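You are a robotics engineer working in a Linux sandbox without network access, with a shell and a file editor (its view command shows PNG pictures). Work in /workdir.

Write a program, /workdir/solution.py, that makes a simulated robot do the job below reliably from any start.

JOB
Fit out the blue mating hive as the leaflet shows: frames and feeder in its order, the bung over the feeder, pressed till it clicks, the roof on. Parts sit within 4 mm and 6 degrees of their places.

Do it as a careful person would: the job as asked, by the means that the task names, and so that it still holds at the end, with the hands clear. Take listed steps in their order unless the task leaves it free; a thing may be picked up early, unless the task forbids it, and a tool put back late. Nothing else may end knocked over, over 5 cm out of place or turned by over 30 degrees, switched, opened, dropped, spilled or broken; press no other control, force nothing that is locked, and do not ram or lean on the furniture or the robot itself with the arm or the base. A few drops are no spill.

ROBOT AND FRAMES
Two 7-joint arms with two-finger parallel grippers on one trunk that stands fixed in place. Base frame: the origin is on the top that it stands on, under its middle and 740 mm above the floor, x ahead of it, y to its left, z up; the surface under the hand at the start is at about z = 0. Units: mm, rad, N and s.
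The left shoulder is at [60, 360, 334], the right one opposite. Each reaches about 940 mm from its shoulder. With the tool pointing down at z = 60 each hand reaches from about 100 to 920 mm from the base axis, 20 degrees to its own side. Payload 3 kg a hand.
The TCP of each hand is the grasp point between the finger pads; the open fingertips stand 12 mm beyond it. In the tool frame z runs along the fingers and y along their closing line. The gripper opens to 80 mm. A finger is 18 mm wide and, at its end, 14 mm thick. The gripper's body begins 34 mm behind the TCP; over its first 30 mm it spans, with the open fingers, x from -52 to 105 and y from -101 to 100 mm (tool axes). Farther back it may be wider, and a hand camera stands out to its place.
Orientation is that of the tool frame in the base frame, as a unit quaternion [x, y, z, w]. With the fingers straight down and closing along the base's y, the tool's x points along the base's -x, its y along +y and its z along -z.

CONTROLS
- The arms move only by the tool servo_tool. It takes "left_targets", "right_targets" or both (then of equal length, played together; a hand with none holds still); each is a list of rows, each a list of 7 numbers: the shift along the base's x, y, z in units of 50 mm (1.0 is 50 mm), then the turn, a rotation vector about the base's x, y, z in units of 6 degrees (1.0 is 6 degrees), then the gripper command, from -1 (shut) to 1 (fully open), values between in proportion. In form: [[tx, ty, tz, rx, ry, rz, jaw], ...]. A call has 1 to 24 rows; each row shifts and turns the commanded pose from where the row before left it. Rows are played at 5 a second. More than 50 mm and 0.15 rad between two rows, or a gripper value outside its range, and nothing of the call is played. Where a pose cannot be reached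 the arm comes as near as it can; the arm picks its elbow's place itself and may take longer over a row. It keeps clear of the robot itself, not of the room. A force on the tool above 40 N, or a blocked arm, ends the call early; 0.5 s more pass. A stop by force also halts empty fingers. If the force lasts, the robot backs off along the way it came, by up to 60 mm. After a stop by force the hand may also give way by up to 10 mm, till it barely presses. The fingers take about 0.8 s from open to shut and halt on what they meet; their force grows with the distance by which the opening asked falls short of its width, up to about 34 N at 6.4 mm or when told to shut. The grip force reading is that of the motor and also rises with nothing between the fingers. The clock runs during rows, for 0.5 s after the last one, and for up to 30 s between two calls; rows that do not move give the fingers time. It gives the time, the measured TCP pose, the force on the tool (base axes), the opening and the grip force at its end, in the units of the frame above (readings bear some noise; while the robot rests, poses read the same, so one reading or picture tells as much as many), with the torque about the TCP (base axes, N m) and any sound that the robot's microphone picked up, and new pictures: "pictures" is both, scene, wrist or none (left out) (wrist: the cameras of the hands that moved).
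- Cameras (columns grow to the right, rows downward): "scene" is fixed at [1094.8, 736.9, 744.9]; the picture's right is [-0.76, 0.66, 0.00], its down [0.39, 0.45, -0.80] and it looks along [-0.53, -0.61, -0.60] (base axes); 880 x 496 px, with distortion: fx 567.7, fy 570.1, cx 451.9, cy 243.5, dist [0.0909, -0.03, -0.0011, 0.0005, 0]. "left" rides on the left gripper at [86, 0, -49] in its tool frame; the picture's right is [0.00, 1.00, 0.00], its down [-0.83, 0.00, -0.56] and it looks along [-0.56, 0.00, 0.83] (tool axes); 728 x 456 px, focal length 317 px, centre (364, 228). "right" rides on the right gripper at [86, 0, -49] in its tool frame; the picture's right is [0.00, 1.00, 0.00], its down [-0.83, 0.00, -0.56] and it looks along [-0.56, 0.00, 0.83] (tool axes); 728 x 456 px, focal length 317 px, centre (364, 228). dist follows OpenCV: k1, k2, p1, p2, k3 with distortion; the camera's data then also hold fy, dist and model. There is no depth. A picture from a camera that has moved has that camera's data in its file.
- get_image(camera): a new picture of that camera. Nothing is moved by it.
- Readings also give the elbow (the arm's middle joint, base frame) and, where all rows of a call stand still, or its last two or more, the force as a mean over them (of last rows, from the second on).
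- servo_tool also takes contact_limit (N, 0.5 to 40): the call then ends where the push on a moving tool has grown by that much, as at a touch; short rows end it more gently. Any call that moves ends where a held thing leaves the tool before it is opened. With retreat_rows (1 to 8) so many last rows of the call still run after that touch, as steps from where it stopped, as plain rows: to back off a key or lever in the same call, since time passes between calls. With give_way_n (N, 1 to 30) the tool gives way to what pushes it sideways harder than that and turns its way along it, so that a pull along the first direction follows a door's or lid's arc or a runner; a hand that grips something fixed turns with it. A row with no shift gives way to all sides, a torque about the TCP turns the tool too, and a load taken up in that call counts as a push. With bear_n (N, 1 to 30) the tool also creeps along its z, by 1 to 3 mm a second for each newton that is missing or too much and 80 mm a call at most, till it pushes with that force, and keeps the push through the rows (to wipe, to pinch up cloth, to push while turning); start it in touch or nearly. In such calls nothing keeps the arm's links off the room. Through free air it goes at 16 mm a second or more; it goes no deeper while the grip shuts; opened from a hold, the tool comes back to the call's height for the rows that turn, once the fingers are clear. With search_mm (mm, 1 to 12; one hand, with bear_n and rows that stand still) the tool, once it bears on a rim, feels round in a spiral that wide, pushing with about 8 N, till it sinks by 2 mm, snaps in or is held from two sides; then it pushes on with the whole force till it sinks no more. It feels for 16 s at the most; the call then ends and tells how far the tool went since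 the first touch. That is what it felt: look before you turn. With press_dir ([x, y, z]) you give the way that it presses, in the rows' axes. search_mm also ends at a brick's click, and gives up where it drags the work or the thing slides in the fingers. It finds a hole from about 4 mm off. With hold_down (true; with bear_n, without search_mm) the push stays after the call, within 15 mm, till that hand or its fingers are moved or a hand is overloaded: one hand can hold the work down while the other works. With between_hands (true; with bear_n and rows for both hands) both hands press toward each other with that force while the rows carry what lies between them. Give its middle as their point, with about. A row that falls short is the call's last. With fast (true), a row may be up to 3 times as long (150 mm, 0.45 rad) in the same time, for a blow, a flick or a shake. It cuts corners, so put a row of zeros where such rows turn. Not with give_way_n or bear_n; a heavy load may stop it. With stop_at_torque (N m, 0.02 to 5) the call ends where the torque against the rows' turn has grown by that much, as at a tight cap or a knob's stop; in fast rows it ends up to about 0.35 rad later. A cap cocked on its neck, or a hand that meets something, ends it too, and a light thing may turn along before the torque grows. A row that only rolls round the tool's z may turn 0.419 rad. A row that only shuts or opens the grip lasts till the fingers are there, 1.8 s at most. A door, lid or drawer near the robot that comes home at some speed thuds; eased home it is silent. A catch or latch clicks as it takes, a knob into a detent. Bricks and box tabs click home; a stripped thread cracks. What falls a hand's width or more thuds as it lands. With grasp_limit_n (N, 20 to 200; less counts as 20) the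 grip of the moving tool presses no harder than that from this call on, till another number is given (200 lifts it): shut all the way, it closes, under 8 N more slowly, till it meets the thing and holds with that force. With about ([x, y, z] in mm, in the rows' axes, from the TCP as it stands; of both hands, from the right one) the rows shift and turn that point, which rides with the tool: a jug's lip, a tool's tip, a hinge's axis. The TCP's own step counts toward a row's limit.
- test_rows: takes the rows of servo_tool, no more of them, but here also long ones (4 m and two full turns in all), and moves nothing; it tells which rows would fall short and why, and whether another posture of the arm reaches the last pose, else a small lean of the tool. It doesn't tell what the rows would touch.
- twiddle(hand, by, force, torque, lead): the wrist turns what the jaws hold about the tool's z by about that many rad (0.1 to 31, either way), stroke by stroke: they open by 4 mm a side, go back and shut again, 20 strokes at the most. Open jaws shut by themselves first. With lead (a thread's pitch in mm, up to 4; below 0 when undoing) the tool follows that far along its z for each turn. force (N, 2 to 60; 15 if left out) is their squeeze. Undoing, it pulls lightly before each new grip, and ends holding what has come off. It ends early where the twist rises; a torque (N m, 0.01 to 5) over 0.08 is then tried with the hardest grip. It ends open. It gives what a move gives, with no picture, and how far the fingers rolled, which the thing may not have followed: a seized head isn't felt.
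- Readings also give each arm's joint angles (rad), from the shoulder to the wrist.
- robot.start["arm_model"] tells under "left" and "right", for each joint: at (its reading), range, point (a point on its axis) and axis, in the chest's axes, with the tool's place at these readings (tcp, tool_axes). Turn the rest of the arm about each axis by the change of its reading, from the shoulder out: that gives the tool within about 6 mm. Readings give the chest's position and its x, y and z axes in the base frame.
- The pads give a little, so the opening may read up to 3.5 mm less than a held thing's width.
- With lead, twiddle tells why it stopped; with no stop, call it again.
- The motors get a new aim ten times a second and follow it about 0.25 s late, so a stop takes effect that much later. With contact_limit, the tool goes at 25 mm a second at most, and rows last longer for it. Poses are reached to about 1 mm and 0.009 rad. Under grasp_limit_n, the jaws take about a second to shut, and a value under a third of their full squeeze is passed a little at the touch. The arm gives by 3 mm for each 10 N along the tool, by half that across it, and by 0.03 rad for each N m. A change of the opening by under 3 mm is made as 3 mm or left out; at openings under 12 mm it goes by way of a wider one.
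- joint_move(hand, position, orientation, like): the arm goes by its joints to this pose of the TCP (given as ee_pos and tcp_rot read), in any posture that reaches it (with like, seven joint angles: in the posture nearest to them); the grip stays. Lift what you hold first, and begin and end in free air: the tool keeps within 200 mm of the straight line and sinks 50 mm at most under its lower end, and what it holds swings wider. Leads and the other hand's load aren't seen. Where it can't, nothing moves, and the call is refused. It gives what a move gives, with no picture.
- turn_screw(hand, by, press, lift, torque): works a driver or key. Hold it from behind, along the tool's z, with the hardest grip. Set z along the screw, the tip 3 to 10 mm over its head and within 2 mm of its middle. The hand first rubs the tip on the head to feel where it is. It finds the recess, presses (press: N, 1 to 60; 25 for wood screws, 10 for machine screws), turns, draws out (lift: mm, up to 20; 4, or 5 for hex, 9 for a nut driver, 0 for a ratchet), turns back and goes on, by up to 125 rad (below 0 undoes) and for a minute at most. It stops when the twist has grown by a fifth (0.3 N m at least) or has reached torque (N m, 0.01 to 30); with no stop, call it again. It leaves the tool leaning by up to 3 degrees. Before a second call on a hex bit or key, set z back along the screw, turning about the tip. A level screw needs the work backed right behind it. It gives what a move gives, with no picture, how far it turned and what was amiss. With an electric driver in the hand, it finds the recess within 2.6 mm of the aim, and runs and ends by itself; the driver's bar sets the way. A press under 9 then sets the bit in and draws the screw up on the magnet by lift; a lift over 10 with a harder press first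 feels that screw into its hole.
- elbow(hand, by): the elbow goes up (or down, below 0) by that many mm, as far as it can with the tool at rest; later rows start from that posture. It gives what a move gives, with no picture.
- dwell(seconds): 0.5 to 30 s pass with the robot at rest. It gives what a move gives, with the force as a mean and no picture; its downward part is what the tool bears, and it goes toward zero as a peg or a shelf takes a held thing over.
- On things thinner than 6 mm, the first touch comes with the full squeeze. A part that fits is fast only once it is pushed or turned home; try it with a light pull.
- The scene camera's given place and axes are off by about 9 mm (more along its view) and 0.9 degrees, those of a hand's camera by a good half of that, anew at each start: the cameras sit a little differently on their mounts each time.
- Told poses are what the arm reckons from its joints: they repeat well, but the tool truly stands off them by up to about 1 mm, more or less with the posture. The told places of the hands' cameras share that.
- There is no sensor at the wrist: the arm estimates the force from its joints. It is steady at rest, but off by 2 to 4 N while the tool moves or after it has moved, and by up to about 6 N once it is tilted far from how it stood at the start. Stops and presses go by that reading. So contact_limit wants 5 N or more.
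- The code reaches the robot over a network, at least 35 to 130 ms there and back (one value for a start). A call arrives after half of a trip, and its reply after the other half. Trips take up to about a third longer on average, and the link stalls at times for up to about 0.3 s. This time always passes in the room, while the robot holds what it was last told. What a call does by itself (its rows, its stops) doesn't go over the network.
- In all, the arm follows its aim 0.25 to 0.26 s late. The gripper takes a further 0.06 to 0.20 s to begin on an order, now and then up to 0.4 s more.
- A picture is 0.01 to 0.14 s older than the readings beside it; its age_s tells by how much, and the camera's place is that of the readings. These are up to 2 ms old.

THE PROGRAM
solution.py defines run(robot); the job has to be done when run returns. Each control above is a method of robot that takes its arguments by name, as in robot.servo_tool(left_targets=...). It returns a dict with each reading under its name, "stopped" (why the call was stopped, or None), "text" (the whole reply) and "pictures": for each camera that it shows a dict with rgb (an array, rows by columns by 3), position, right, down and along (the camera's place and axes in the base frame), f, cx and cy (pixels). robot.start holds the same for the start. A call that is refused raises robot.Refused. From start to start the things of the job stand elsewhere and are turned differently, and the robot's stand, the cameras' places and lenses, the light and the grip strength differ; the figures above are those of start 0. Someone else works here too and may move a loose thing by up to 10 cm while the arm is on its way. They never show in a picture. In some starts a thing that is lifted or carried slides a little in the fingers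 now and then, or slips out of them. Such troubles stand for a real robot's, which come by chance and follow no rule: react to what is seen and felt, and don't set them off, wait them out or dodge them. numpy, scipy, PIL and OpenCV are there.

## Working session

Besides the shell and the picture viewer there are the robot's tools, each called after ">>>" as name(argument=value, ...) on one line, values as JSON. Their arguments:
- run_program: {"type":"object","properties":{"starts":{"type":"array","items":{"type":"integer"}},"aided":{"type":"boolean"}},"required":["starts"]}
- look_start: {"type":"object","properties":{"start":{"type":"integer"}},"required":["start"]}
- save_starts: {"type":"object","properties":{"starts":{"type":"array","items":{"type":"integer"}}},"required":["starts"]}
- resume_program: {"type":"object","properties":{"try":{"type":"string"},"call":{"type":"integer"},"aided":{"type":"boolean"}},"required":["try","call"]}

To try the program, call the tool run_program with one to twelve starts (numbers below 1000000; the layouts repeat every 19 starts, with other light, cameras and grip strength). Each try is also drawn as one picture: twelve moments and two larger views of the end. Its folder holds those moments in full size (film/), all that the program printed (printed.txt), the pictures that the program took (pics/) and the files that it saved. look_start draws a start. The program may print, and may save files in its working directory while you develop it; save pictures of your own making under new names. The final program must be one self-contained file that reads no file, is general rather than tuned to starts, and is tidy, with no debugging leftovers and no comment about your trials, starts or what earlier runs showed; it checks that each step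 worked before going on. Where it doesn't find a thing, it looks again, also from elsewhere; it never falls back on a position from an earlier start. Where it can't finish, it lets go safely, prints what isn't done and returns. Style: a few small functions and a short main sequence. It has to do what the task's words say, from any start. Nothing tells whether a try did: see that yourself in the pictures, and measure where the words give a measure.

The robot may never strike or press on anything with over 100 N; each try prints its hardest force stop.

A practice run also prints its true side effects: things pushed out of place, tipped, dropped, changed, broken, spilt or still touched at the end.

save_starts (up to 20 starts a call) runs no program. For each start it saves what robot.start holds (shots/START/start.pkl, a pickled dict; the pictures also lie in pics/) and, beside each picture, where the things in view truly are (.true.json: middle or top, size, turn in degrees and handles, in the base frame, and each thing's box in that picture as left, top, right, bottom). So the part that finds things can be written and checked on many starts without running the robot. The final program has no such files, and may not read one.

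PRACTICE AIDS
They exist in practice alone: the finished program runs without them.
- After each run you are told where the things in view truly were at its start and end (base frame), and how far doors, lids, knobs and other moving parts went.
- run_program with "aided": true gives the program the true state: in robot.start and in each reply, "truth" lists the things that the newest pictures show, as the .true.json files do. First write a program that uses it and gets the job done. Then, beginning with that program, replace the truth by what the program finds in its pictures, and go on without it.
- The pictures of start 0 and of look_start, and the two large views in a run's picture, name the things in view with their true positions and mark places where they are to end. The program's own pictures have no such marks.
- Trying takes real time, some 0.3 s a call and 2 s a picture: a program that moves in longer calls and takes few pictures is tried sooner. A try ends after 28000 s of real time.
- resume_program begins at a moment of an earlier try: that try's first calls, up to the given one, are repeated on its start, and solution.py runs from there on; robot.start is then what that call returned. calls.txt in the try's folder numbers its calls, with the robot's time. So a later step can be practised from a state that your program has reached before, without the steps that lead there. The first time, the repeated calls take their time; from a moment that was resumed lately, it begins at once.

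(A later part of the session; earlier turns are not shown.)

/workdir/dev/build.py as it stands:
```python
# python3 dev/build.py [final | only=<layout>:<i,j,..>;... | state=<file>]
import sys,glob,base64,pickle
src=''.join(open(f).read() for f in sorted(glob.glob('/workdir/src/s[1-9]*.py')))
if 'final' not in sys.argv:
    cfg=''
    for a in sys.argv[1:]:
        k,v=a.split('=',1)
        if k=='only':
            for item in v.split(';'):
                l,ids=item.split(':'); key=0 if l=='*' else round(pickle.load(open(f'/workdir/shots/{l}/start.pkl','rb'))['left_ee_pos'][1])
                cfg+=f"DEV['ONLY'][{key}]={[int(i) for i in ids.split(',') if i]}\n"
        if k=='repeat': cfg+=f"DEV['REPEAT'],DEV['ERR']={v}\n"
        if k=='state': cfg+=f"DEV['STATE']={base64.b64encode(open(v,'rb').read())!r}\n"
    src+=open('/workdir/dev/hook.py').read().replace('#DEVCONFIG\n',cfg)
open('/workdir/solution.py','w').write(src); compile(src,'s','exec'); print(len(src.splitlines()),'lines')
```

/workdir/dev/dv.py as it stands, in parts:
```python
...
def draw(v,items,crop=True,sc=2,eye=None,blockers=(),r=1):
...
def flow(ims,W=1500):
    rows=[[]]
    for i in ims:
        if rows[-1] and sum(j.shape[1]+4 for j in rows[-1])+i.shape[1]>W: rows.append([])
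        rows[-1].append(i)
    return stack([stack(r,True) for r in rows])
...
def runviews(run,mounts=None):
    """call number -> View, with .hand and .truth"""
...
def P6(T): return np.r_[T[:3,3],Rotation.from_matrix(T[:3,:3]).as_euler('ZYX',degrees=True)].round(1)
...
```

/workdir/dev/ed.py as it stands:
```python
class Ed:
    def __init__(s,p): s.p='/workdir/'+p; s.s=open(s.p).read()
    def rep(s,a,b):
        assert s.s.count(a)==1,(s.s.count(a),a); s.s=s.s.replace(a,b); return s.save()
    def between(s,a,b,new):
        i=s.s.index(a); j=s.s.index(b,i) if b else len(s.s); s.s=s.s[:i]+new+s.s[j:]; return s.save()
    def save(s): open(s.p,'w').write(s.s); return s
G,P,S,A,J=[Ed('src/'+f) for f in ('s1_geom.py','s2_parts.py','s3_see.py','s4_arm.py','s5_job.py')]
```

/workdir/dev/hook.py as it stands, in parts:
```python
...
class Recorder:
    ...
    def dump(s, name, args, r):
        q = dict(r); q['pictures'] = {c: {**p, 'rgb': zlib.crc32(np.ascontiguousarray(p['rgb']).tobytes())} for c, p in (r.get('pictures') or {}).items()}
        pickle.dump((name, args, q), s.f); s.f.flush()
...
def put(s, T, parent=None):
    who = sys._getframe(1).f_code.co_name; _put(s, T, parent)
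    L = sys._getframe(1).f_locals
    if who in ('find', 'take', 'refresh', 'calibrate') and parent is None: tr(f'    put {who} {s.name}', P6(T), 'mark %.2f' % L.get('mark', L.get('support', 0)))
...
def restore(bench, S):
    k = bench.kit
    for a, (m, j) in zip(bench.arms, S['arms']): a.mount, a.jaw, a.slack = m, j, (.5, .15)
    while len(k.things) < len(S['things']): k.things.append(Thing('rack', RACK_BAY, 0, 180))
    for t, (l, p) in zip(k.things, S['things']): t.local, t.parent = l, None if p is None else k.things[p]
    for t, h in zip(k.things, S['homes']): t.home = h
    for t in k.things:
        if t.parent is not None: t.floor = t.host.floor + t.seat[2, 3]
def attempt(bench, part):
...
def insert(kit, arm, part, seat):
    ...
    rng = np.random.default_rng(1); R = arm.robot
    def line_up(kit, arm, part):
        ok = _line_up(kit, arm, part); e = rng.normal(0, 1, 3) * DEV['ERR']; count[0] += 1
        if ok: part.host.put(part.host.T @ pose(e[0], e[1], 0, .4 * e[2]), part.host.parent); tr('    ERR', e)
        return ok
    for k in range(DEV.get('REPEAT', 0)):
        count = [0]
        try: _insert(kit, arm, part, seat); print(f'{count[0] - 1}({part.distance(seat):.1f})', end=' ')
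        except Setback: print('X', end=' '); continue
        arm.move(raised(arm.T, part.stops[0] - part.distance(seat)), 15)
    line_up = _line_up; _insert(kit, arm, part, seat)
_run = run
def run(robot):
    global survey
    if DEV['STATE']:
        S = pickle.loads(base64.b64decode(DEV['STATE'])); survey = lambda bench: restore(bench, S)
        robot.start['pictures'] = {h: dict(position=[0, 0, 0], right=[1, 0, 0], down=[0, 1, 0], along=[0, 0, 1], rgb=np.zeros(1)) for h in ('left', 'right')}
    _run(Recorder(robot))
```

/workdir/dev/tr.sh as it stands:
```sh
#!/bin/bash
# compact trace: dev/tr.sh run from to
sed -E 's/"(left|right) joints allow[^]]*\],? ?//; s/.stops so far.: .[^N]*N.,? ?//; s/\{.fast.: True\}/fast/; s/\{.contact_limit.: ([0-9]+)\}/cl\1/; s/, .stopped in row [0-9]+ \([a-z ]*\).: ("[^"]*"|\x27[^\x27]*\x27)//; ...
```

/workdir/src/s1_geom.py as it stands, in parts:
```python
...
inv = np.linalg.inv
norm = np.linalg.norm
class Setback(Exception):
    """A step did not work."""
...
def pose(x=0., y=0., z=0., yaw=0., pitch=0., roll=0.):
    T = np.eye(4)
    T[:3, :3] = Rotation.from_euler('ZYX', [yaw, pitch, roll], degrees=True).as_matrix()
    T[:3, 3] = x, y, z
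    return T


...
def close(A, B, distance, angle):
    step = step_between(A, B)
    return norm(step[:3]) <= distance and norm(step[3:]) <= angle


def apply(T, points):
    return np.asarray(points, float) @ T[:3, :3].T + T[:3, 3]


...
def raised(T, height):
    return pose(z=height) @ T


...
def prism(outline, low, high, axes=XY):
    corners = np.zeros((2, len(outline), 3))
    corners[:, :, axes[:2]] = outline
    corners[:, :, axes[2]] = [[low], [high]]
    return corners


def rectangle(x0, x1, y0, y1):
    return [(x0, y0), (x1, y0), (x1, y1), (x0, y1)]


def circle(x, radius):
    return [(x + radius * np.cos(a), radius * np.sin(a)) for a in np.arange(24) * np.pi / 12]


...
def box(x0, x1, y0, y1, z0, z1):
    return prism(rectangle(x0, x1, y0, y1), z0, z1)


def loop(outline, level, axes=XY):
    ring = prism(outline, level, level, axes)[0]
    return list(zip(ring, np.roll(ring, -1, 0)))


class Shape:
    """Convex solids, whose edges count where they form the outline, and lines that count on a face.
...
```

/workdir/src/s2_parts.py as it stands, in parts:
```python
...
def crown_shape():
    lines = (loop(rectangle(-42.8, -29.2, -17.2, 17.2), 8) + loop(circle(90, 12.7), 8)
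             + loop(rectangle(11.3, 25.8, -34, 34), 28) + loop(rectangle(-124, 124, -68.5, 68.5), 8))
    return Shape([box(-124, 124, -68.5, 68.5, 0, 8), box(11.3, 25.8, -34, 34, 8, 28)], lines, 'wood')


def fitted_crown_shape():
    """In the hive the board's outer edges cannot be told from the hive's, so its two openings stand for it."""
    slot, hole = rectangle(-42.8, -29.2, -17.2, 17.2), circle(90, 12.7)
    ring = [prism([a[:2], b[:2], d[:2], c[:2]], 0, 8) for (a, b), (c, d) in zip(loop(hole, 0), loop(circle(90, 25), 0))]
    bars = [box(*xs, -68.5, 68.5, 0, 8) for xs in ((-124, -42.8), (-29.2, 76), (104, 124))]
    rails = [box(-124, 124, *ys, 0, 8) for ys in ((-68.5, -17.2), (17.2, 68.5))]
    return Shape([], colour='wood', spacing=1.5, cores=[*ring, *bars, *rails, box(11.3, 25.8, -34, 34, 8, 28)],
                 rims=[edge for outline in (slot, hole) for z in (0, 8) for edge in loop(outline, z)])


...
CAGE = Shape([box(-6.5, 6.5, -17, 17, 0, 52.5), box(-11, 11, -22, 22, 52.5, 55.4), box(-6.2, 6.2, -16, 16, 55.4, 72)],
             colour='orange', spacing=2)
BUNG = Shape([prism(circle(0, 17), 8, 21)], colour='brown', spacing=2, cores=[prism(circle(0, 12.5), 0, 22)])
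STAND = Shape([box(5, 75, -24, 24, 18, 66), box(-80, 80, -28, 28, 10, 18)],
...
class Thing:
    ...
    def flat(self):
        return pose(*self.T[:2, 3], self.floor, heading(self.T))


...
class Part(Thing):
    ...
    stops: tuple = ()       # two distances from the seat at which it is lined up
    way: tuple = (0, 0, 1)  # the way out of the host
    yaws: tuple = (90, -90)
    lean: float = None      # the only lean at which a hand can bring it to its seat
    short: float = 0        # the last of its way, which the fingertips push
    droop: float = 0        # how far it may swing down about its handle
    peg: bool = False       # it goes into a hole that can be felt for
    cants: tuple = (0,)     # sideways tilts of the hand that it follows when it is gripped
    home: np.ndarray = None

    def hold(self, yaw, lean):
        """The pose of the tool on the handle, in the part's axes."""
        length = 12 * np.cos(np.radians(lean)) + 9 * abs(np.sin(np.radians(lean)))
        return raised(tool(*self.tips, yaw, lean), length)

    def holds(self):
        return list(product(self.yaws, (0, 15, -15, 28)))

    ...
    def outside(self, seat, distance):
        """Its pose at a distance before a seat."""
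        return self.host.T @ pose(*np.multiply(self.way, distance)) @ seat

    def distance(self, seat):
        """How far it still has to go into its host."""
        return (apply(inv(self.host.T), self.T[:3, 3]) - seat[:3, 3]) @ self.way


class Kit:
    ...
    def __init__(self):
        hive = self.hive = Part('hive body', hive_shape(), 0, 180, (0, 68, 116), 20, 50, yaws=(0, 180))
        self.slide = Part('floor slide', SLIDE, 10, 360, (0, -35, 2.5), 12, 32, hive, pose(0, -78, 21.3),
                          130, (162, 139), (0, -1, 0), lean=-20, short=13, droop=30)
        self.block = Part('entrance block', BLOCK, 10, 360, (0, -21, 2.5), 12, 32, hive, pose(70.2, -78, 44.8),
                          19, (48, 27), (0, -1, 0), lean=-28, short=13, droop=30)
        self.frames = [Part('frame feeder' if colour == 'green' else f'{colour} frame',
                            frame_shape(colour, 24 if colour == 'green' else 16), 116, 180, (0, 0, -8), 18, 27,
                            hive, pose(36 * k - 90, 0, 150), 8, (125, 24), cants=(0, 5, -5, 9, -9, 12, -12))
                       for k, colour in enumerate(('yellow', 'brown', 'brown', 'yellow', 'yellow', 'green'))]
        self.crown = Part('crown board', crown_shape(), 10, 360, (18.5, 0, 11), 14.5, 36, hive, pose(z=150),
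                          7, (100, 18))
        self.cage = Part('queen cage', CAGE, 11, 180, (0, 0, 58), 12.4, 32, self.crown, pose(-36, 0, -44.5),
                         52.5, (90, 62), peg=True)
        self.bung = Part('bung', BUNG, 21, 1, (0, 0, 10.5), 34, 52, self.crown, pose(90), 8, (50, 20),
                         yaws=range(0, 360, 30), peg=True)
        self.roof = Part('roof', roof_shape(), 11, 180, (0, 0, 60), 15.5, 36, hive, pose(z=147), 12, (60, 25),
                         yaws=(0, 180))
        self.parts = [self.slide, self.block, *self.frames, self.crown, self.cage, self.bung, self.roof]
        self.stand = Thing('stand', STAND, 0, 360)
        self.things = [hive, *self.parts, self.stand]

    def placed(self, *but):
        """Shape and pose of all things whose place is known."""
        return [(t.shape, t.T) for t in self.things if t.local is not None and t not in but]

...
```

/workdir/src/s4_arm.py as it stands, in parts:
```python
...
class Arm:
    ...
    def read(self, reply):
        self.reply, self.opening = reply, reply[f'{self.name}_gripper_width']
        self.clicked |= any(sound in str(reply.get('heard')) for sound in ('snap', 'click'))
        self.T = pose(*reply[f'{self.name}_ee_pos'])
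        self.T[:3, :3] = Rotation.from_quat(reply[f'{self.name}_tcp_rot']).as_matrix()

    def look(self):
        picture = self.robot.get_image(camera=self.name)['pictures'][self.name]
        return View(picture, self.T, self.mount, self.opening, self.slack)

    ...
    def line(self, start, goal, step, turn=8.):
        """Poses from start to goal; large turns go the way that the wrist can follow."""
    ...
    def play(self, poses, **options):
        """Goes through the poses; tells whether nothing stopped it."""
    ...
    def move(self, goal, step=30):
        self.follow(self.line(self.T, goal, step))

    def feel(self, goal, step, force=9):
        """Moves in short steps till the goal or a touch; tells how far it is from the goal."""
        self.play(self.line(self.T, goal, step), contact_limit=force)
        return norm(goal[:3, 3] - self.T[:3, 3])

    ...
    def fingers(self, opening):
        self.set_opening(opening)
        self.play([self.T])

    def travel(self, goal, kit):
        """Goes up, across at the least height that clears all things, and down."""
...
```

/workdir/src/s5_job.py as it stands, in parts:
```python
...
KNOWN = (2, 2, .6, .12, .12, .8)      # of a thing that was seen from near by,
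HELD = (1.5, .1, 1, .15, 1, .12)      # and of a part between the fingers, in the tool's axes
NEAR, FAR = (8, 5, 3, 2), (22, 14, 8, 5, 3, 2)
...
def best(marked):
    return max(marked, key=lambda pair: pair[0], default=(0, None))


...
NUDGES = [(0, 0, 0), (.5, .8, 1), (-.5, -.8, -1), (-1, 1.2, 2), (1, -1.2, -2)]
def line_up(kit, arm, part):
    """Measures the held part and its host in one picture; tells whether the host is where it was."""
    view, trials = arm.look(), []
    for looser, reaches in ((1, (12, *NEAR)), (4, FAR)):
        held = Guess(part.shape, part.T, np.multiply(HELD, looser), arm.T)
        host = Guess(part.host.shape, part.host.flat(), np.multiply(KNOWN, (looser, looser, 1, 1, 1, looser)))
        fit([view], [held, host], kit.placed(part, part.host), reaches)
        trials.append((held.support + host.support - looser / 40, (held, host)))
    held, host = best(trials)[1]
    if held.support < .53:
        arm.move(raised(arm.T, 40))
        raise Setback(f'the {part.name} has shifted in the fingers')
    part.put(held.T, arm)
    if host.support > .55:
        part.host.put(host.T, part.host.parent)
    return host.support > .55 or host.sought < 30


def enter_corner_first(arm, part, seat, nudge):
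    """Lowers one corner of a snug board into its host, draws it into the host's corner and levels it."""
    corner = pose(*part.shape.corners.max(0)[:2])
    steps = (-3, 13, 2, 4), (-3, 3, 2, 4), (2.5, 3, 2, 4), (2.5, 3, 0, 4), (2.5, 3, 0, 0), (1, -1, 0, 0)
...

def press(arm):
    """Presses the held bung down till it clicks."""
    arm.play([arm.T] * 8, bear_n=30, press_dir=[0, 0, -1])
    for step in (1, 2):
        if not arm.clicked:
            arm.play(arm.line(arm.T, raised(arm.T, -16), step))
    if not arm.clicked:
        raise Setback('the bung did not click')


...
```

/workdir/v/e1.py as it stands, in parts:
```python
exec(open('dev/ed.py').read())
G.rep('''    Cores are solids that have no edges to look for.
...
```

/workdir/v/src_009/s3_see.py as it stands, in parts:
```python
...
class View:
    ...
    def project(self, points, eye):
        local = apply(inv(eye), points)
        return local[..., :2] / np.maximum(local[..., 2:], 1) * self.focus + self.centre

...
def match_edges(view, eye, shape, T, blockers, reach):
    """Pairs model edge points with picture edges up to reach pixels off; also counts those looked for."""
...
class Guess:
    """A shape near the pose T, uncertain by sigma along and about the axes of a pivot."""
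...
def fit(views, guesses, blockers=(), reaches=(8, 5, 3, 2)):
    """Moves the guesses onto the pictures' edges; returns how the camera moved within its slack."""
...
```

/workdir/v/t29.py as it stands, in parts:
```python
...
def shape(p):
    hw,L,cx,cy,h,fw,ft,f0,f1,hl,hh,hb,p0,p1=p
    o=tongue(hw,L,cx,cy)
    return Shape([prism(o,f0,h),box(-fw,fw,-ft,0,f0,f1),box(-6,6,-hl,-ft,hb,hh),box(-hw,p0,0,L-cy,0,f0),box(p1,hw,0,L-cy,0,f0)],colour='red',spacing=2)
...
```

```bash
cd /workdir; export OMP_NUM_THREADS=1; cat > v/t51.py <<'E'
exec(open('dev/dv.py').read())
import re
sh=fitted_crown_shape(); ims=[]; rng=np.random.default_rng(0)
for d in sorted(glob.glob('runs/010_*')+glob.glob('runs/009_*')):
    run=d.split('/')[1]; t=open(d+'/trace.txt').read(); V=None
    for m in list(re.finditer(r'#(\d+) \S*line_up PIC \w+\n\s+line_up (brown) \d+/\d+ \[([^\]]*)\].*\n\s+line_up wood',t))[:2]:
        V=V or runviews(run); v=V[int(m[1])]
        tr={x['name']:x for x in v.truth}
        c=tr['crown board']; T=pose(*c['centre'][:2],150,c['yaw'])
        held=(BUNG, pose(*map(float,m[3].split())))
        g=Guess(sh,T,KNOWN); fit([v],[g],[held],(12,*NEAR)); err=apply(inv(T),apply(g.T,[90,0,8]))-[90,0,8]
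        print(run,m[1],err,g.found,g.sought,P6(inv(T)@g.T))
        if norm(err)<1.2 and g.support>.6: continue
        im=draw(v,[(sh,g.T),held],crop=False,sc=3,r=.9); p=v.project(apply(T,[90,0,20]),v.eye).astype(int)
        ims.append(im[3*(p[1]-62):3*(p[1]+52),3*(p[0]-60):3*(p[0]+60)])
cv2.imwrite('v/a.png',flow(ims[:12]))
E
python3 v/t51.py
```

```text
009_start19 211 [ 0.77  0.61 -0.48] 40 77 [ 0.8  0.5 -0.5  0.  -0.   0. ]
009_start19 213 [-0.49 -0.47  0.05] 17 34 [-0.5 -0.3  0.1 -0.1  0.   0. ]
009_start20 248 [-0.11  0.52 -0.44] 64 82 [-0.1  0.3 -0.5  0.2 -0.   0. ]
009_start20 250 [ 0.12 -0.49  0.06] 20 29 [ 0.1 -0.3  0.1 -0.1 -0.   0. ]
009_start21 230 [-0.28  0.48  0.25] 39 42 [-0.3  0.3  0.2  0.1 -0.  -0. ]
009_start21 232 [-0.75  0.6   0.05] 20 28 [-0.7  0.4  0.   0.1 -0.  -0. ]
009_start23 206 [-0.35  0.36  0.22] 42 42 [-0.3  0.3  0.2  0.1 -0.  -0. ]
009_start23 208 [-0.78  0.33  0.04] 23 29 [-0.8  0.2  0.   0.1 -0.  -0. ]
010_start38 260 [ 1.05  0.74 -0.56] 44 77 [ 1.1  0.7 -0.6  0.  -0.   0. ]
010_start38 262 [ 0.05 -0.63  0.11] 21 36 [ 0.  -0.5  0.1 -0.1 -0.   0. ]
010_start39 218 [-0.52  0.9  -0.43] 45 80 [-0.5  0.7 -0.5  0.1 -0.   0. ]
010_start39 220 [-0.21  0.07  0.1 ] 22 26 [-0.2  0.   0.1  0.  -0.   0. ]
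010_start40 314 [-1.05 -0.86  0.14] 37 41 [-1.  -0.6  0.1 -0.2 -0.  -0. ]
010_start40 316 [-1.12 -1.15  0.01] 20 29 [-1.1 -0.8  0.  -0.2 -0.   0. ]
010_start41 274 [ 0.66 -0.2  -0.17] 50 90 [ 0.7 -0.4 -0.2  0.1 -0.  -0. ]
010_start41 276 [0.02 0.06 0.06] 18 27 [ 0.   0.   0.1  0.  -0.  -0. ]
010_start42 270 [-0.35 -0.14  0.22] 39 40 [-0.3 -0.1  0.2 -0.  -0.  -0. ]
010_start42 272 [-0.    0.04  0.07] 19 28 [ 0.   0.   0.1  0.  -0.  -0. ]
010_start43 341 [ 0.13 -1.22 -0.36] 65 80 [ 0.1 -1.  -0.4 -0.1 -0.  -0. ]
010_start43 343 [ 0.07 -0.24  0.09] 22 28 [ 0.1 -0.2  0.1 -0.  -0.  -0. ]
010_start45 232 [ 1.32  0.08 -0.29] 54 83 [ 1.3  0.2 -0.3 -0.1 -0.   0. ]
010_start45 234 [-0.34  0.9   0.06] 27 27 [-0.3  0.6  0.1  0.2 -0.  -0. ]
010_start47 218 [-0.48  1.04  0.19] 65 89 [-0.5  0.7  0.2  0.2 -0.  -0. ]
010_start47 220 [ 0.51  0.02 -0.4 ] 36 53 [ 0.5  0.1 -0.4 -0.  -0.   0. ]
010_start48 219 [-0.15 -0.05  0.31] 62 89 [-0.1  0.4  0.3 -0.3 -0.  -0. ]
010_start48 221 [-0.06 -0.19  0.07] 18 27 [-0.1 -0.1  0.1 -0.  -0.  -0. ]
010_start49 342 [-0.53 -0.59  0.23] 41 41 [-0.5 -0.4  0.2 -0.1 -0.   0. ]
010_start49 344 [-0.26 -0.71  0.11] 24 28 [-0.3 -0.5  0.1 -0.1 -0.   0. ]
```

View /workdir/v/a.png

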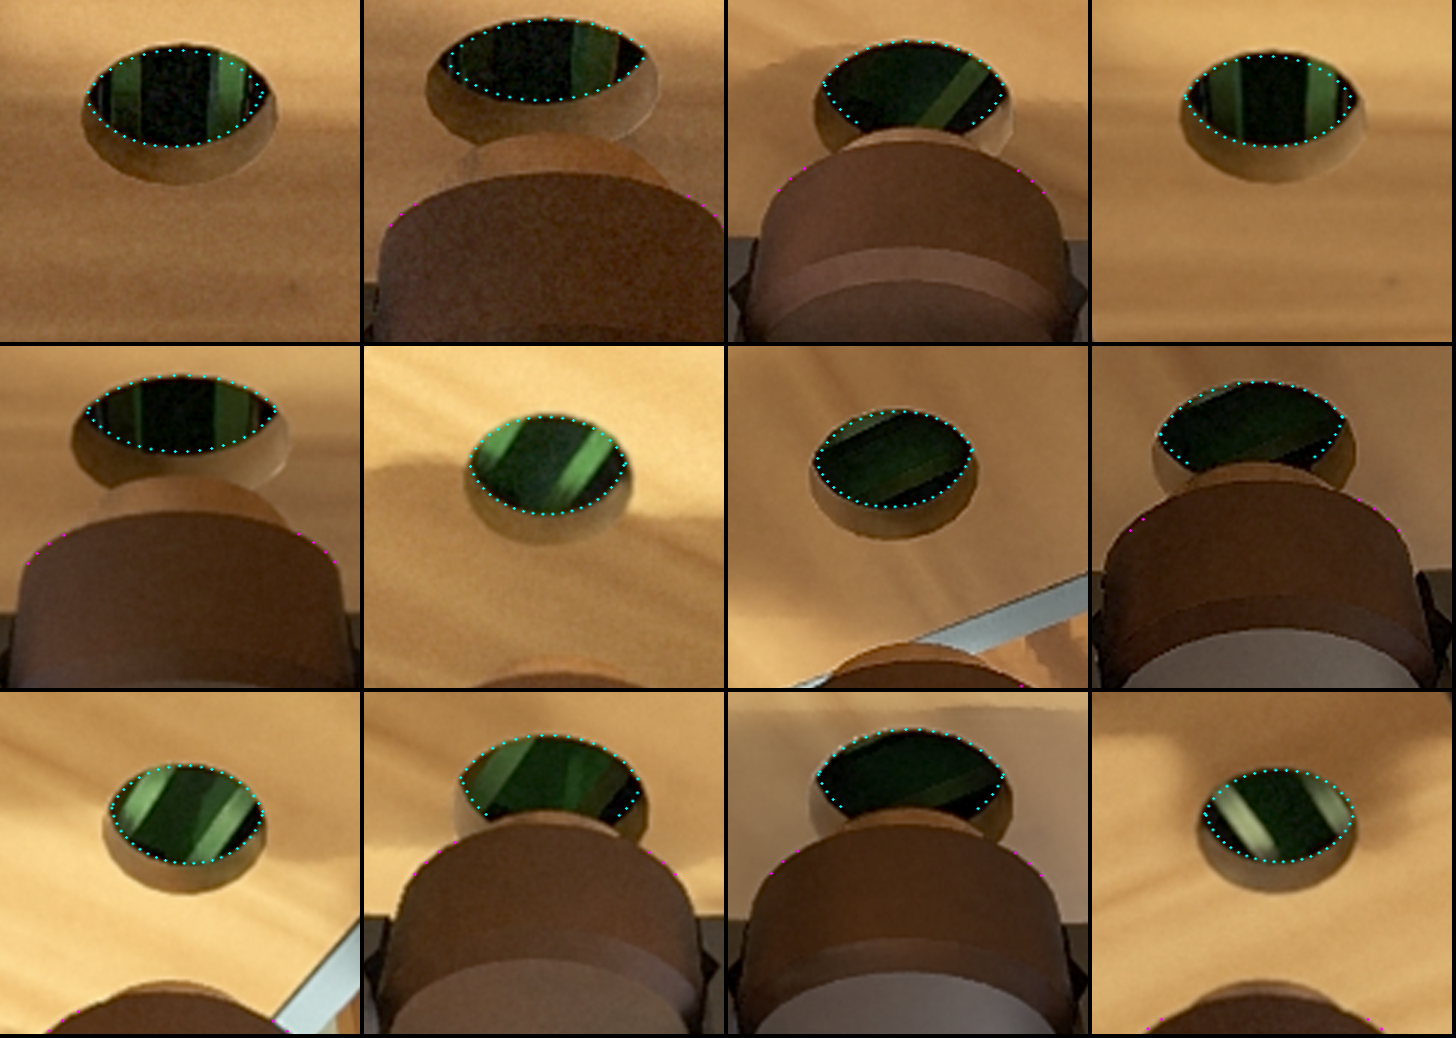

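```bash
cd /workdir; export OMP_NUM_THREADS=1; cat > v/t52.py <<'E'
exec(open('dev/dv.py').read())
import re
def mk(r=12.7,z0=0,sx=6.8,sy=17.2):
    slot, hole = rectangle(-36-sx, -36+sx, -sy, sy), circle(90, r)
    ring = [prism([a[:2], b[:2], d[:2], c[:2]], z0, 8) for (a, b), (c, d) in zip(loop(hole, 0), loop(circle(90, 25), 0))]
    bars = [box(*xs, -68.5, 68.5, z0, 8) for xs in ((-124, -36-sx), (-36+sx, 76), (104, 124))]
    rails = [box(-124, 124, *ys, z0, 8) for ys in ((-68.5, -sy), (sy, 68.5))]
    return Shape([], colour='wood', spacing=1.5, cores=[*ring, *bars, *rails, box(11.3, 25.8, -34, 34, 8, 28)],
                 rims=[edge for outline in (slot, hole) for z in (z0, 8) for edge in loop(outline, z)])
D=[]
for d in sorted(glob.glob('runs/010_*')+glob.glob('runs/009_*')):
    run=d.split('/')[1]; t=open(d+'/trace.txt').read(); V=None
    for col in ('orange','brown'):
      for m in list(re.finditer(r'#(\d+) \S*line_up PIC \w+\n\s+line_up (%s) \d+/\d+ \[([^\]]*)\].*\n\s+line_up wood'%col,t))[:2]:
        V=V or runviews(run); v=V[int(m[1])]
        c={x['name']:x for x in v.truth}['crown board']; T=pose(*c['centre'][:2],150,c['yaw'])
        D.append((col,v,T,pose(*map(float,m[3].split()))))
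pickle.dump([(c,v.rgb.astype(np.uint8),v.tool,v.eye,v.fingers[0][1],T,H) for c,v,T,H in D],open('v/pegs.pkl','wb'))
def score(sh,col):
    f=s=0; ms=[]
    for c,v,T,H in D:
        if c!=col: continue
        bl=[(CAGE,H)] if c=='orange' else [(BUNG,H),(CAGE,T@pose(-36,0,-44.5))]
        g=Guess(sh,T,KNOWN); fit([v],[g],bl,(12,*NEAR)); f+=g.found; s+=g.sought
        i,px,n,_=match_edges(v,v.eye,sh,g.T,bl,2); ms+=list(((v.project(apply(g.T,sh.points[i]),v.eye)-px)*n).sum(1))
    return round(f/s,3),round(np.mean(ms),2),round(np.std(ms),2)
for r in (12.7,13,13.3):
    for z0 in (0,.5): print('hole',r,z0,score(mk(r=r,z0=z0),'brown'))
for sx,sy in ((6.8,17.2),(7,17.5),(7.3,17.5),(7.3,17.8),(7.5,18)):
    for z0 in (0,.5): print('slot',sx,sy,z0,score(mk(13,z0,sx,sy),'orange'))
for r0,r1 in ((11,12.5),(11.5,12.5),(12,12.5),(12.5,12.5),(10.5,12.5)):
    plug=np.array([prism(circle(0,r0),0,0)[0],prism(circle(0,r1),8,8)[0]])
    sh=Shape([prism(circle(0,17),8,21),plug],colour='brown',spacing=1.5); f=s=0
    for c,v,T,H in D:
        if c=='brown':
            g=Guess(sh,H,HELD,v.tool); fit([v],[g],[],NEAR); f+=g.found; s+=g.sought
    print('plug',r0,r1,f,s,f/s)
E
time python3 v/t52.py
```

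```text
hole 12.7 0 (np.float64(0.815), np.float64(0.5), np.float64(0.62))
hole 12.7 0.5 (np.float64(0.973), np.float64(0.25), np.float64(0.43))
hole 13 0 (np.float64(0.984), np.float64(0.07), np.float64(0.38))
hole 13 0.5 (np.float64(0.987), np.float64(-0.14), np.float64(0.38))
hole 13.3 0 (np.float64(0.929), np.float64(-0.35), np.float64(0.49))
hole 13.3 0.5 (np.float64(0.694), np.float64(-0.6), np.float64(0.72))
slot 6.8 17.2 0 (np.float64(0.932), np.float64(0.16), np.float64(0.56))
slot 6.8 17.2 0.5 (np.float64(0.927), np.float64(0.02), np.float64(0.57))
slot 7 17.5 0 (np.float64(0.97), np.float64(0.05), np.float64(0.47))
slot 7 17.5 0.5 (np.float64(0.963), np.float64(-0.09), np.float64(0.45))
slot 7.3 17.5 0 (np.float64(0.975), np.float64(-0.13), np.float64(0.5))
slot 7.3 17.5 0.5 (np.float64(0.966), np.float64(-0.26), np.float64(0.42))
slot 7.3 17.8 0 (np.float64(0.977), np.float64(-0.13), np.float64(0.5))
slot 7.3 17.8 0.5 (np.float64(0.964), np.float64(-0.26), np.float64(0.42))
slot 7.5 18 0 (np.float64(0.906), np.float64(-0.24), np.float64(0.58))
slot 7.5 18 0.5 (np.float64(0.889), np.float64(-0.37), np.float64(0.55))
plug 11 12.5 807 930 0.867741935483871
plug 11.5 12.5 913 1147 0.7959895379250218
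plug 12 12.5 730 1165 0.6266094420600858
plug 12.5 12.5 691 1175 0.5880851063829787
plug 10.5 12.5 745 935 0.7967914438502673
real	0m27.245s
user	0m26.383s
sys	0m0.784s
```

```bash
cd /workdir; export OMP_NUM_THREADS=1; cat > v/e3.py <<'E'
exec(open('dev/ed.py').read())
P.rep("slot, hole = rectangle(-42.8, -29.2, -17.2, 17.2), circle(90, 12.7)","slot, hole = rectangle(-43, -29, -17.5, 17.5), circle(90, 13)")
P.rep("((-124, -42.8), (-29.2, 76), (104, 124))","((-124, -43), (-29, 76), (104, 124))")
P.rep("((-68.5, -17.2), (17.2, 68.5))","((-68.5, -17.5), (17.5, 68.5))")
P.rep("loop(rectangle(-42.8, -29.2, -17.2, 17.2), 8) + loop(circle(90, 12.7), 8)","loop(rectangle(-43, -29, -17.5, 17.5), 8) + loop(circle(90, 13), 8)")
P.rep("BUNG = Shape([prism(circle(0, 17), 8, 21)], colour='brown', spacing=2, cores=[prism(circle(0, 12.5), 0, 22)])",
"BUNG = Shape([prism(circle(0, 17), 8, 21), prism(circle(0, 12.5), 0, 8) * [[[.9, .9, 1]], [[1, 1, 1]]]],\n             colour='brown', spacing=2, cores=[prism(circle(0, 12.5), 8, 22)])")
P.rep("    home: np.ndarray = None\n","    fitted: Shape = None    # what is seen of it in its seat, if that is not its shape\n    home: np.ndarray = None\n")
P.rep("7, (100, 18))","7, (100, 18), fitted=fitted_crown_shape())")
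J.between("def line_up","def press",'''def line_up(kit, arm, part):
    """Measures the held part and its host in one picture; tells whether the host is where it was."""
    view, trials = arm.look(), []
    for looser, reaches in ((1, (12, *NEAR)), (4, FAR)):
        held = Guess(part.shape, part.T, np.multiply(HELD, looser), arm.T)
        host = Guess(part.host.shape, part.host.flat(), np.multiply(KNOWN, (looser, looser, 1, 1, 1, looser)))
        fit([view], [held, host], kit.placed(part, part.host), reaches)
        trials.append((held.support + host.support - looser / 25, (held, host)))
    held, host = best(trials)[1]
    if held.support < .53:
        arm.move(raised(arm.T, 40))
        raise Setback(f'the {part.name} has shifted in the fingers')
    part.put(held.T, arm)
    if host.support > .55:
        part.host.put(host.T, part.host.parent)
    return host.support > .55 or host.sought < 30


def enter_corner_first(arm, part, seat):
    """Lowers one corner of a snug board into its host, draws it into the host's corner and levels it."""
    corner = pose(*part.shape.corners.max(0)[:2])
    steps = (-3, 13, 2, 4), (-3, 3, 2, 4), (2.5, 3, 2, 4), (2.5, 3, 0, 4), (2.5, 3, 0, 0), (1, -1, 0, 0)
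    poses = [part.outside(seat, height) @ corner @ pose(aside, aside, 0, 0, pitch, -roll) @ inv(part.local @ corner)
             for aside, height, pitch, roll in steps]
    arm.move(poses[0])
    arm.play([T for A, B in pairwise(poses) for T in [*arm.line(A, B, 2.5, 1), B]], contact_limit=14)


def enter_straight(arm, part, seat, nudge):
    """Moves the part in along its way, aside by the nudge; a peg that meets the rim feels round for its hole."""
    def target(distance):
        aside = part.host.T[:3, :3] @ (nudge * (1 - np.abs(part.way)))
        return pose(*aside) @ part.outside(seat, distance) @ inv(part.local)

    arm.move(target(part.stops[1] - 3))
    arm.feel(target(max(part.depth - 8, part.short, 1)), 1.8, 8)
    if part.peg and part.distance(seat) > part.depth - 3:
        arm.play([arm.T] * 3, bear_n=8, search_mm=3, press_dir=[0, 0, -1])
        return
    for force in (9, 12):
        if part.short + 1.5 < part.distance(seat) < part.depth - 3:
            arm.feel(target(part.short - .5), 4 if part.depth > 30 else 1.5, force)


def insert(kit, arm, part, seat):
    """Brings the held part to its seat; where it is blocked, it backs off and lines up anew."""
    far, near = part.stops
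    arm.travel(part.outside(seat, far) @ inv(part.local), kit)
    for nudge in NUDGES if line_up(kit, arm, part) else []:
        arm.move(part.outside(seat, near) @ inv(part.local), 20)
        line_up(kit, arm, part)
        if part is kit.crown:
            enter_corner_first(arm, part, seat)
        else:
            enter_straight(arm, part, seat, nudge)
        if part.distance(seat) < part.short + (2.5 if part.short else 4.5):
            return
    arm.move(part.outside(seat, far) @ inv(part.local), 20)
    raise Setback(f'the {part.name} does not find its seat')


''')
J.rep('''    part.host.put(host.T, part.host.parent)
    leeway = 3 if host.found else 10
    good = abs(part.distance(seat)) < 2.5 and close(own.T, part.outside(seat, 0), leeway, 5)
    if good:
        part.put(part.outside(seat, 0), part.host)
        part.floor = part.T[2, 3]
''','''    if host.support > .55:
        part.host.put(host.T, part.host.parent)
    good = abs(part.distance(seat)) < 2.5 and close(own.T, part.outside(seat, 0), 3 if host.support > .55 else 8, 5)
    if good:
        part.put(part.outside(seat, 0), part.host)
        part.floor, part.shape = part.T[2, 3], part.fitted or part.shape
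''')
H=Ed('dev/hook.py'); H.rep("t.floor = t.host.floor + t.seat[2, 3]","t.floor = t.host.floor + t.seat[2, 3]; t.shape = t.fitted or t.shape")
E
python3 v/e3.py; python3 dev/build.py 'only=*:10' state=runs/010_start43/state_10_333.pkl repeat=8,1.2; cat v/t40.py; for p in 004 005 006 007 008 009 010; do python3 v/t40.py $p; done 2>&1 | cut -c1-220
```

```text
1243 lines
# in-hand changes from truth
exec(open('dev/dv.py').read())
import re
for d in sorted(os.path.dirname(f) for f in glob.glob('runs/'+sys.argv[1]+'*/log.pkl')):
    run=d.split('/')[-1]; L=readlog(run); held={}
    for n,(name,a,r) in enumerate(L):
        if name!='servo_tool' or not r.get('truth'): continue
        for h in ('left','right'):
            if not a.get(h+'_targets'): continue
            T=pose(*r[h+'_ee_pos']); T[:3,:3]=Rotation.from_quat(r[h+'_tcp_rot']).as_matrix()
            if a[h+'_targets'][-1][-1]>-.99: held.pop(h,None); continue
            if h not in held:
                if r[h+'_gripper_width']<5: continue
                t=min([t for t in r['truth'] if any(w in t['name'] for w in ('slide','entrance','frame','crown','cage','bung','roof','body'))],key=lambda t:norm(np.array(t['centre'])-T[:3,3])-(60 if 'slide' in t['name'] and T[2,3]<45 else 0)*0)
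                k=[i for i,u in enumerate(r['truth']) if u is t][0]
                held[h]=[t['name'],apply(inv(T),t['centre']),t['tilt'],n,t['centre']]; continue
            nm,loc,tilt,n0,c=held[h]
            cand=[t for t in r['truth'] if t['name']==nm]
            if not cand: continue
            t=min(cand,key=lambda t:norm(apply(inv(T),t['centre'])-loc))
            l2=apply(inv(T),t['centre'])
            if norm(l2-loc)>2.6 or r[h+'_gripper_width']<5:
                print(run,n,f'(grip {n0})',nm,'moved',(l2-loc).round(0),'tilt',tilt,'->',t['tilt'],'w',r[h+'_gripper_width'],t['centre'],'rows',len(a[h+'_targets']),str(r['stopped'])[:40])
                if r[h+'_gripper_width']<5: held.pop(h); continue
            held[h]=[nm,l2,t['tilt'],n0,c]
007_start0 67 (grip 57) cork bung moved [ 0. -0. -3.] tilt 2 -> 0 w 32.6 [399.0, 91.0, 162.0] rows 5 None
007_start1 28 (grip 25) hive body moved [-3. -0. -0.] tilt 2 -> 5 w 19.9 [404.0, 118.0, 97.0] rows 11 stopped in row 6 (left hand): the force 
007_start1 75 (grip 66) floor slide moved [1. 0. 3.] tilt 1 -> 3 w 11.8 [487.0, 120.0, 48.0] rows 24 stopped in row 17 (left hand): the force
008_start18 95 (grip 93) entrance block moved [ 32. -77.  49.] tilt 0 -> 161 w 0.0 [537.0, 428.0, 18.0] rows 9 stopped in row 6 (left hand): the held t
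009_start19 218 (grip 208) cork bung moved [-1. -0. -3.] tilt 0 -> 0 w 32.8 [400.0, 86.0, 162.0] rows 8 None
009_start20 35 (grip 33) entrance block moved [-30. -77.  33.] tilt 0 -> 0 w 0.0 [605.0, 342.0, 20.0] rows 9 stopped in row 6 (left hand): the held t
009_start20 119 (grip 117) brown comb frame moved [ 0. -1.  6.] tilt 3 -> 0 w 16.9 [384.0, 137.0, 223.0] rows 15 None
009_start20 133 (grip 132) brown comb frame moved [-1. -4. 23.] tilt 0 -> 4 w 0.0 [393.0, 590.0, 70.0] rows 3 stopped in row 3 (left hand): the held t
009_start20 181 (grip 174) yellow wax frame moved [-3. -1. -0.] tilt 1 -> 4 w 16.9 [382.0, 242.0, 109.0] rows 7 stopped in row 6 (left hand): the force 
009_start20 268 (grip 266) hive roof moved [ 1. -2.  1.] tilt 0 -> 1 w 15.9 [382.0, 191.0, 243.0] rows 20 None
009_start23 95 (grip 94) brown comb frame moved [-0. -3.  0.] tilt 2 -> 5 w 17.3 [392.0, 425.0, 92.0] rows 5 None
009_start23 111 (grip 109) brown comb frame moved [ 1. -0.  7.] tilt 0 -> 0 w 17.0 [373.0, 218.0, 221.0] rows 16 None
009_start23 125 (grip 124) yellow wax frame moved [ 0. -3.  0.] tilt 1 -> 5 w 17.3 [391.0, 464.0, 93.0] rows 4 None
009_start23 157 (grip 155) frame feeder moved [0. 0. 5.] tilt 0 -> 0 w 17.0 [376.0, 326.0, 223.0] rows 13 None
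009_start23 188 (grip 186) queen cage moved [-0.  0.  6.] tilt 0 -> 1 w 12.2 [373.0, 198.0, 224.0] rows 18 None
009_start31 73 (grip 71) entrance block moved [17. -1. 19.] tilt 0 -> 55 w 10.8 [534.0, 299.0, 35.0] rows 9 None
009_start31 75 (grip 71) entrance block moved [ 6.  0. -3.] tilt 55 -> 74 w 10.8 [525.0, 299.0, 36.0] rows 3 None
009_start31 77 (grip 71) entrance block moved [ 3.  0. -7.] tilt 74 -> 90 w 11.3 [518.0, 298.0, 34.0] rows 2 None
009_start34 95 (grip 93) entrance block moved [-14.  -0.  15.] tilt 0 -> 36 w 11.0 [564.0, 551.0, 36.0] rows 15 None
010_start38 40 (grip 39) entrance block moved [ 8. -0. 22.] tilt 0 -> 0 w 12.0 [620.0, 114.0, 20.0] rows 3 None
010_start38 41 (grip 39) entrance block moved [-128. -122.   31.] tilt 0 -> 0 w 12.0 [620.0, 114.0, 20.0] rows 24 None
010_start38 44 (grip 39) entrance block moved [22. -1. -9.] tilt 0 -> 0 w 12.0 [620.0, 114.0, 20.0] rows 3 None
010_start38 46 (grip 39) entrance block moved [ 7. -0. -0.] tilt 0 -> 0 w 12.0 [620.0, 114.0, 20.0] rows 2 None
010_start38 47 (grip 39) entrance block moved [ 9. -1. -4.] tilt 0 -> 0 w 12.0 [620.0, 114.0, 20.0] rows 8 None
010_start38 49 (grip 39) entrance block moved [ 88.   0. -31.] tilt 0 -> 0 w 12.0 [620.0, 114.0, 20.0] rows 24 None
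010_start38 50 (grip 39) entrance block moved [15. -0. -5.] tilt 0 -> 0 w 12.0 [620.0, 114.0, 20.0] rows 4 None
010_start38 267 (grip 257) cork bung moved [-2.  0. -3.] tilt 1 -> 0 w 32.5 [400.0, 85.0, 162.0] rows 8 None
010_start41 154 (grip 152) yellow wax frame moved [-10.  34. 150.] tilt 0 -> 4 w 0.0 [400.0, 512.0, 72.0] rows 13 stopped in row 5 (left hand): the held t
010_start41 164 (grip 163) yellow wax frame moved [-0.  4.  1.] tilt 3 -> 5 w 17.3 [401.0, 506.0, 94.0] rows 5 None
010_start41 293 (grip 291) hive roof moved [ -1.   1. 166.] tilt 0 -> 0 w 0.0 [527.0, -188.0, 49.0] rows 19 stopped in row 4 (left hand): the held t
010_start42 93 (grip 92) brown comb frame moved [ 2. -7. 21.] tilt 4 -> 2 w 0.0 [390.0, 419.0, 71.0] rows 5 stopped in row 5 (left hand): the held t
010_start43 59 (grip 58) entrance block moved [ 8. -0. 17.] tilt 0 -> 18 w 10.6 [644.0, 309.0, 27.0] rows 3 None
010_start43 62 (grip 58) entrance block moved [-3. -0. -4.] tilt 14 -> 0 w 10.7 [639.0, 435.0, 28.0] rows 16 stopped in row 14 (left hand): the force
010_start43 206 (grip 205) brown comb frame moved [ 0.  0. 24.] tilt 0 -> 1 w 0.0 [402.0, 583.0, 69.0] rows 3 stopped in row 3 (left hand): the held t
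010_start43 219 (grip 215) brown comb frame moved [-1. -1.  4.] tilt 0 -> 0 w 17.1 [378.0, 194.0, 123.0] rows 7 None
010_start43 364 (grip 338) cork bung moved [ 1. -0. -4.] tilt 24 -> 24 w 33.1 [373.0, 338.0, 171.0] rows 9 stopped in row 9 (left hand): the force 
010_start43 429 (grip 427) cork bung moved [-0.  0.  6.] tilt 24 -> 23 w 32.5 [370.0, 338.0, 213.0] rows 18 None
010_start43 432 (grip 427) cork bung moved [0. 0. 4.] tilt 23 -> 22 w 32.3 [476.0, -54.0, 53.0] rows 19 None
010_start47 122 (grip 121) brown comb frame moved [-0. -4.  1.] tilt 2 -> 5 w 17.3 [417.0, 435.0, 92.0] rows 5 None
010_start48 40 (grip 39) queen cage moved [ 5.  1. 23.] tilt 0 -> 0 w 12.0 [627.0, -17.0, 46.0] rows 3 None
010_start48 41 (grip 39) queen cage moved [-77.   7.  54.] tilt 0 -> 0 w 12.0 [627.0, -17.0, 46.0] rows 8 None
010_start48 42 (grip 39) queen cage moved [-14.   1. -52.] tilt 0 -> 0 w 12.0 [627.0, -17.0, 46.0] rows 23 None
010_start48 108 (grip 107) brown comb frame moved [-1. -3.  1.] tilt 2 -> 6 w 17.4 [415.0, 443.0, 92.0] rows 5 None
```

>>> resume_program(try="010_start43", call=333, aided=true)

```text
start 43: the program ran to its end; ended at 639 s after 86 calls; force stops 2, the hardest at 40 N; side effects: none; picture: runs/014_start43/film.png
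truly, at the start (base frame, mm): hive body middle [307.0, 277.0, 79.0], turned 179.0 degrees; floor slide middle [580.0, 168.0, 21.0], turned -10.0 degrees; entrance block middle [647.0, 302.0, 20.0], turned -157.0 degrees; yellow wax frame middle [401.0, 504.0, 69.0], turned 90.0 degrees; brown comb frame middle [400.0, 424.0, 69.0], turned 90.0 degrees; brown comb frame middle [401.0, 584.0, 69.0], turned 90.0 degrees; yellow wax frame middle [402.0, 624.0, 69.0], turned 90.0 degrees; yellow wax frame middle [401.0, 464.0, 69.0], turned 90.0 degrees; frame feeder middle [401.0, 544.0, 69.0], turned 90.0 degrees; crown board middle [603.0, 520.0, 24.0], turned 96.0 degrees; queen cage middle [568.0, -49.0, 50.0], turned 93.0 degrees; hive roof middle [526.0, -203.0, 49.0], turned -177.0 degrees; cork bung middle [478.0, -54.0, 32.0], turned 93.0 degrees; right hive board middle [491.0, 523.0, 54.0], turned 90.0 degrees; front hive board middle [588.0, 213.0, 5.0], turned 80.0 degrees
truly, at the end (base frame, mm): hive body middle [384.0, 249.0, 79.0], turned 92.0 degrees; floor slide middle [411.0, 249.0, 31.0], turned 92.0 degrees; entrance block middle [456.0, 321.0, 54.0], turned 92.0 degrees; crown board middle [375.0, 249.0, 164.0], turned 92.0 degrees; queen cage middle [376.0, 212.0, 142.0], turned 92.0 degrees; hive roof middle [526.0, -203.0, 49.0], turned -177.0 degrees; cork bung middle [373.0, 339.0, 162.0], turned 73.0 degrees; right hive board middle [491.0, 523.0, 54.0], turned 90.0 degrees; new carrot seed tin middle [230.0, 930.0, 141.0], turned 106.0 degrees
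1(0.8) 1(1.3) 1(1.3) 1(1.9) 1(1.9) 1(1.6) 1(1.4) 1(1.4) 10@636
```

```bash
cd /workdir; W=230 dev/tr.sh 014_start43 | grep -v line_up | tail -42; for r in runs/010_*; do grep -h "press" $r/trace.txt | cut -c1-200 | sed "s|^|${r:5} |"; done
```

```text
 rel [90.5 -0.3 46.6 -120 -2 0]
 ERR [-0.6 -2 0.2]
#61 t607 insert>insert>move l3 [373.9 337.5 194.4 -27.4 13 0] F [0.6 0.3 -0.7] w 32.5 
 rel [89.3 -1.3 20.6 -120.3 0.1 0.1]
 rel [89 -1.8 20.2 -120.2 -1.1 0.1]
 ERR [0.1 -1.5 -0.8]
#63 t608 insert>insert>enter_straight>move l2 [375.1 338 191.1 -27.4 13 0] F [0.4 0.1 0.2] w 32.5 
#64 t611 insert>insert>enter_straight>feel l10 cl8 [373.8 338.6 175.2 -27.4 12.6 -0.2] F [0.7 1.3 1.3] w 32.5 {'stopped': "r10 TOUCH"}
#65 t613 insert>move l5 [373.4 338.5 223.8 -27.4 12.6 -0.2] F [-0.7 1.4 0.2] w 32.5 
#66 t615 insert>insert>travel l6 [374.7 338.2 223.5 -27.4 13 0] F [-1.1 1.4 -0.6] w 32.5 
 rel [90.1 -1 49.7 -120.1 -0.1 0.1]
 rel [89.9 -1.5 49.4 -120.1 -0.9 0.1]
 ERR [-0.1 -1.1 -0.1]
#68 t616 insert>insert>move l3 [375 338 193.3 -27.4 13 0] F [0.2 0.8 0] w 32.5 
 rel [89.9 -0.8 19.6 -120.2 -0.3 0.1]
 rel [89.6 -1.4 19.2 -120.2 -1.4 0.1]
 ERR [0.1 0 -0.6]
#70 t617 insert>insert>enter_straight>move l2 [374.7 338.2 191.2 -27.4 13 0] F [-0.2 1 0.3] w 32.5 
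#71 t620 insert>insert>enter_straight>feel l10 cl8 [374.2 338.1 175.3 -27.2 13.5 0.2] F [-2.2 1.6 3.5] w 32.5 
#72 t620 insert>insert>enter_straight>feel l2 cl9 [374.2 338.2 175.1 -27.6 13.1 -0.4] F [-4.2 0.7 9.7] w 32.5 
#73 t622 insert>move l5 [374.6 338.5 220.2 -27.8 13.2 -0.4] F [-0.4 1.2 0.2] w 32.5 
#74 t624 insert>insert>travel l6 [375.1 337.6 223.1 -27.4 13.5 0.1] F [0.2 1.3 -1.1] w 32.5 
 rel [89.6 -1.2 49.4 -120.1 0.1 0.2]
 rel [89.3 -1.6 49 -120.1 -0.6 0.2]
#76 t625 insert>insert>move l3 [373.5 338.5 193.9 -27.4 13.5 0.1] F [0.2 0.3 -0.9] w 32.5 
 rel [90.4 0.6 20.1 -120.1 0 0.2]
 rel [90.1 0.1 19.8 -120.1 -1 0.2]
#78 t626 insert>insert>enter_straight>move l2 [374.1 337.9 190.6 -27.4 13.5 0.1] F [0.7 0.9 0.6] w 32.5 
#79 t628 insert>insert>enter_straight>feel l9 cl8 [374.4 337.9 175.5 -27.4 13.4 -0.3] F [0.4 0.8 -0.1] w 32.5 
#80 t630 insert>insert>enter_straight>feel l2 cl9 [374.6 337.8 175.3 -27.4 13.7 -0.1] F [-1.7 0.8 5.9] w 32.5 
#81 t630 insert>insert>enter_straight>feel l2 cl12 [374.6 338.1 175.1 -27.4 13.6 -0.3] F [-2.6 -1 11.5] w 32.5 
#82 t633 press l8 {'bear_n': 30, 'press_dir': [0, 0, -1]} [374.4 337.8 171.8 -27.4 13.7 -0.1] F [-9.3 0.5 29.7] w 32.5 {'heard': 'snap'}
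#83 t635 let_go>release>fingers l1 [374.4 337.7 172 -27.4 13.7 -0.1] F [-0.1 0.8 -0.5] w 52.4 
#84 t636 let_go>move l4 [375.7 337.5 231.2 -27.4 13.5 -0.2] F [1 -0.3 0.3] w 52.4 
#85 seated PIC left
 seated brown 67/68 [373.1 338.1 149.8 -27 0 -0.1] moved [0.5 -0.5 -0.2 -0.1 0 0.3]
 seated wood 0/0 [377.1 248.9 150 92.7 0 0] moved [0 0 0 0 0 0]
 rel [89.3 -0.2 -0.2 -119.7 0 -0.1]
 seated brown 32/68 [370.7 339 156.8 -28.5 0 0.1] moved [-2.1 -0.8 -1.2 0.1 0 -1.2]
 seated wood 0/0 [377.1 248.9 150 92.7 0 0] moved [0 0 0 0 0 0]
 rel [90.3 2.2 6.8 -121.2 0 0.1]
#86 t639 park>travel l11 fast [320.2 600.3 429.8 -1.8 0 0.3] F [-0.3 -0.6 0.3] w 52.4 
010_start38 #267 t448 press l8 {'bear_n': 30, 'press_dir': [0, 0, -1]} [ 401.8   85.9  172.3 -179.1  -12.3    0.2] F [-7.2  2.5 30.1] w 32.5 {'heard': 'snap'}
010_start39 #235 t377 press l8 {'bear_n': 30, 'press_dir': [0, 0, -1]} [ 378.5  279.7  171.5 -147.6    2.6   -0.6] F [-6.4  5.2 28.3] w 32.5 {'heard': 'snap'}
010_start40 #321 t518 press r8 {'bear_n': 30, 'press_dir': [0, 0, -1]} [405.3  -3.8 171.4  61.1   1.8   0.3] F [-9.1 -4.3 28.1] w 32.5 {'heard': 'snap'}
010_start41 #281 t448 press l8 {'bear_n': 30, 'press_dir': [0, 0, -1]} [390.1 305.7 171.4  31.3   2.7   0.2] F [-12.8  -2.0  31.1] w 32.8 {'heard': 'snap'}
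010_start42 #277 t439 press l8 {'bear_n': 30, 'press_dir': [0, 0, -1]} [377.6 324.8 171.8  59.0   2.5   0.1] F [-10.9  -1.0  29.2] w 32.5 {'heard': 'snap'}
010_start43 #362 t557 press l8 {'bear_n': 30, 'press_dir': [0, 0, -1]} [375.6 337.5 176.6 -28.9   3.3  -0.1] F [-3.3  1.1 29.1] w 32.5 
010_start43 #363 t558 press l17  [375.9 337.4 176.3 -28.9   3.3  -0.0] F [-0.7  2.0  3.1] w 32.7 {'stopped': 'stopped in row 5 (left hand): the force on the tool passed its limit at 42 N (the readings are from af
010_start43 #364 t560 press l9  [375.9 337.0 175.8 -29.0   3.1  -0.1] F [ 0.0 -0.3 -1.3] w 33.1 {'stopped': 'stopped in row 9 (left hand): the force on the tool passed its limit at 42 N (the readings are from aft
010_start45 #239 t376 press l8 {'bear_n': 30, 'press_dir': [0, 0, -1]} [373.1 317.2 172.5 -28.0   2.3   0.1] F [-10.1   1.0  29.7] w 32.3 {'heard': 'snap'}
010_start47 #225 t362 press l8 {'bear_n': 30, 'press_dir': [0, 0, -1]} [393.2 329.4 171.1  26.5   2.4   0.1] F [-7.1 -1.1 28.1] w 32.6 {'heard': 'snap'}
010_start48 #225 t353 press l8 {'bear_n': 30, 'press_dir': [0, 0, -1]} [387.0 326.7 170.9  29.1   2.5  -0.1] F [-9.3  4.5 28.7] w 33.0 {'heard': 'snap'}
010_start49 #349 t540 press l8 {'bear_n': 30, 'press_dir': [0, 0, -1]} [ 392.2   99.6  172.4 -117.8    2.7   -0.1] F [-7.3 11.8 30.7] w 32.3 {'heard': 'snap'}
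```

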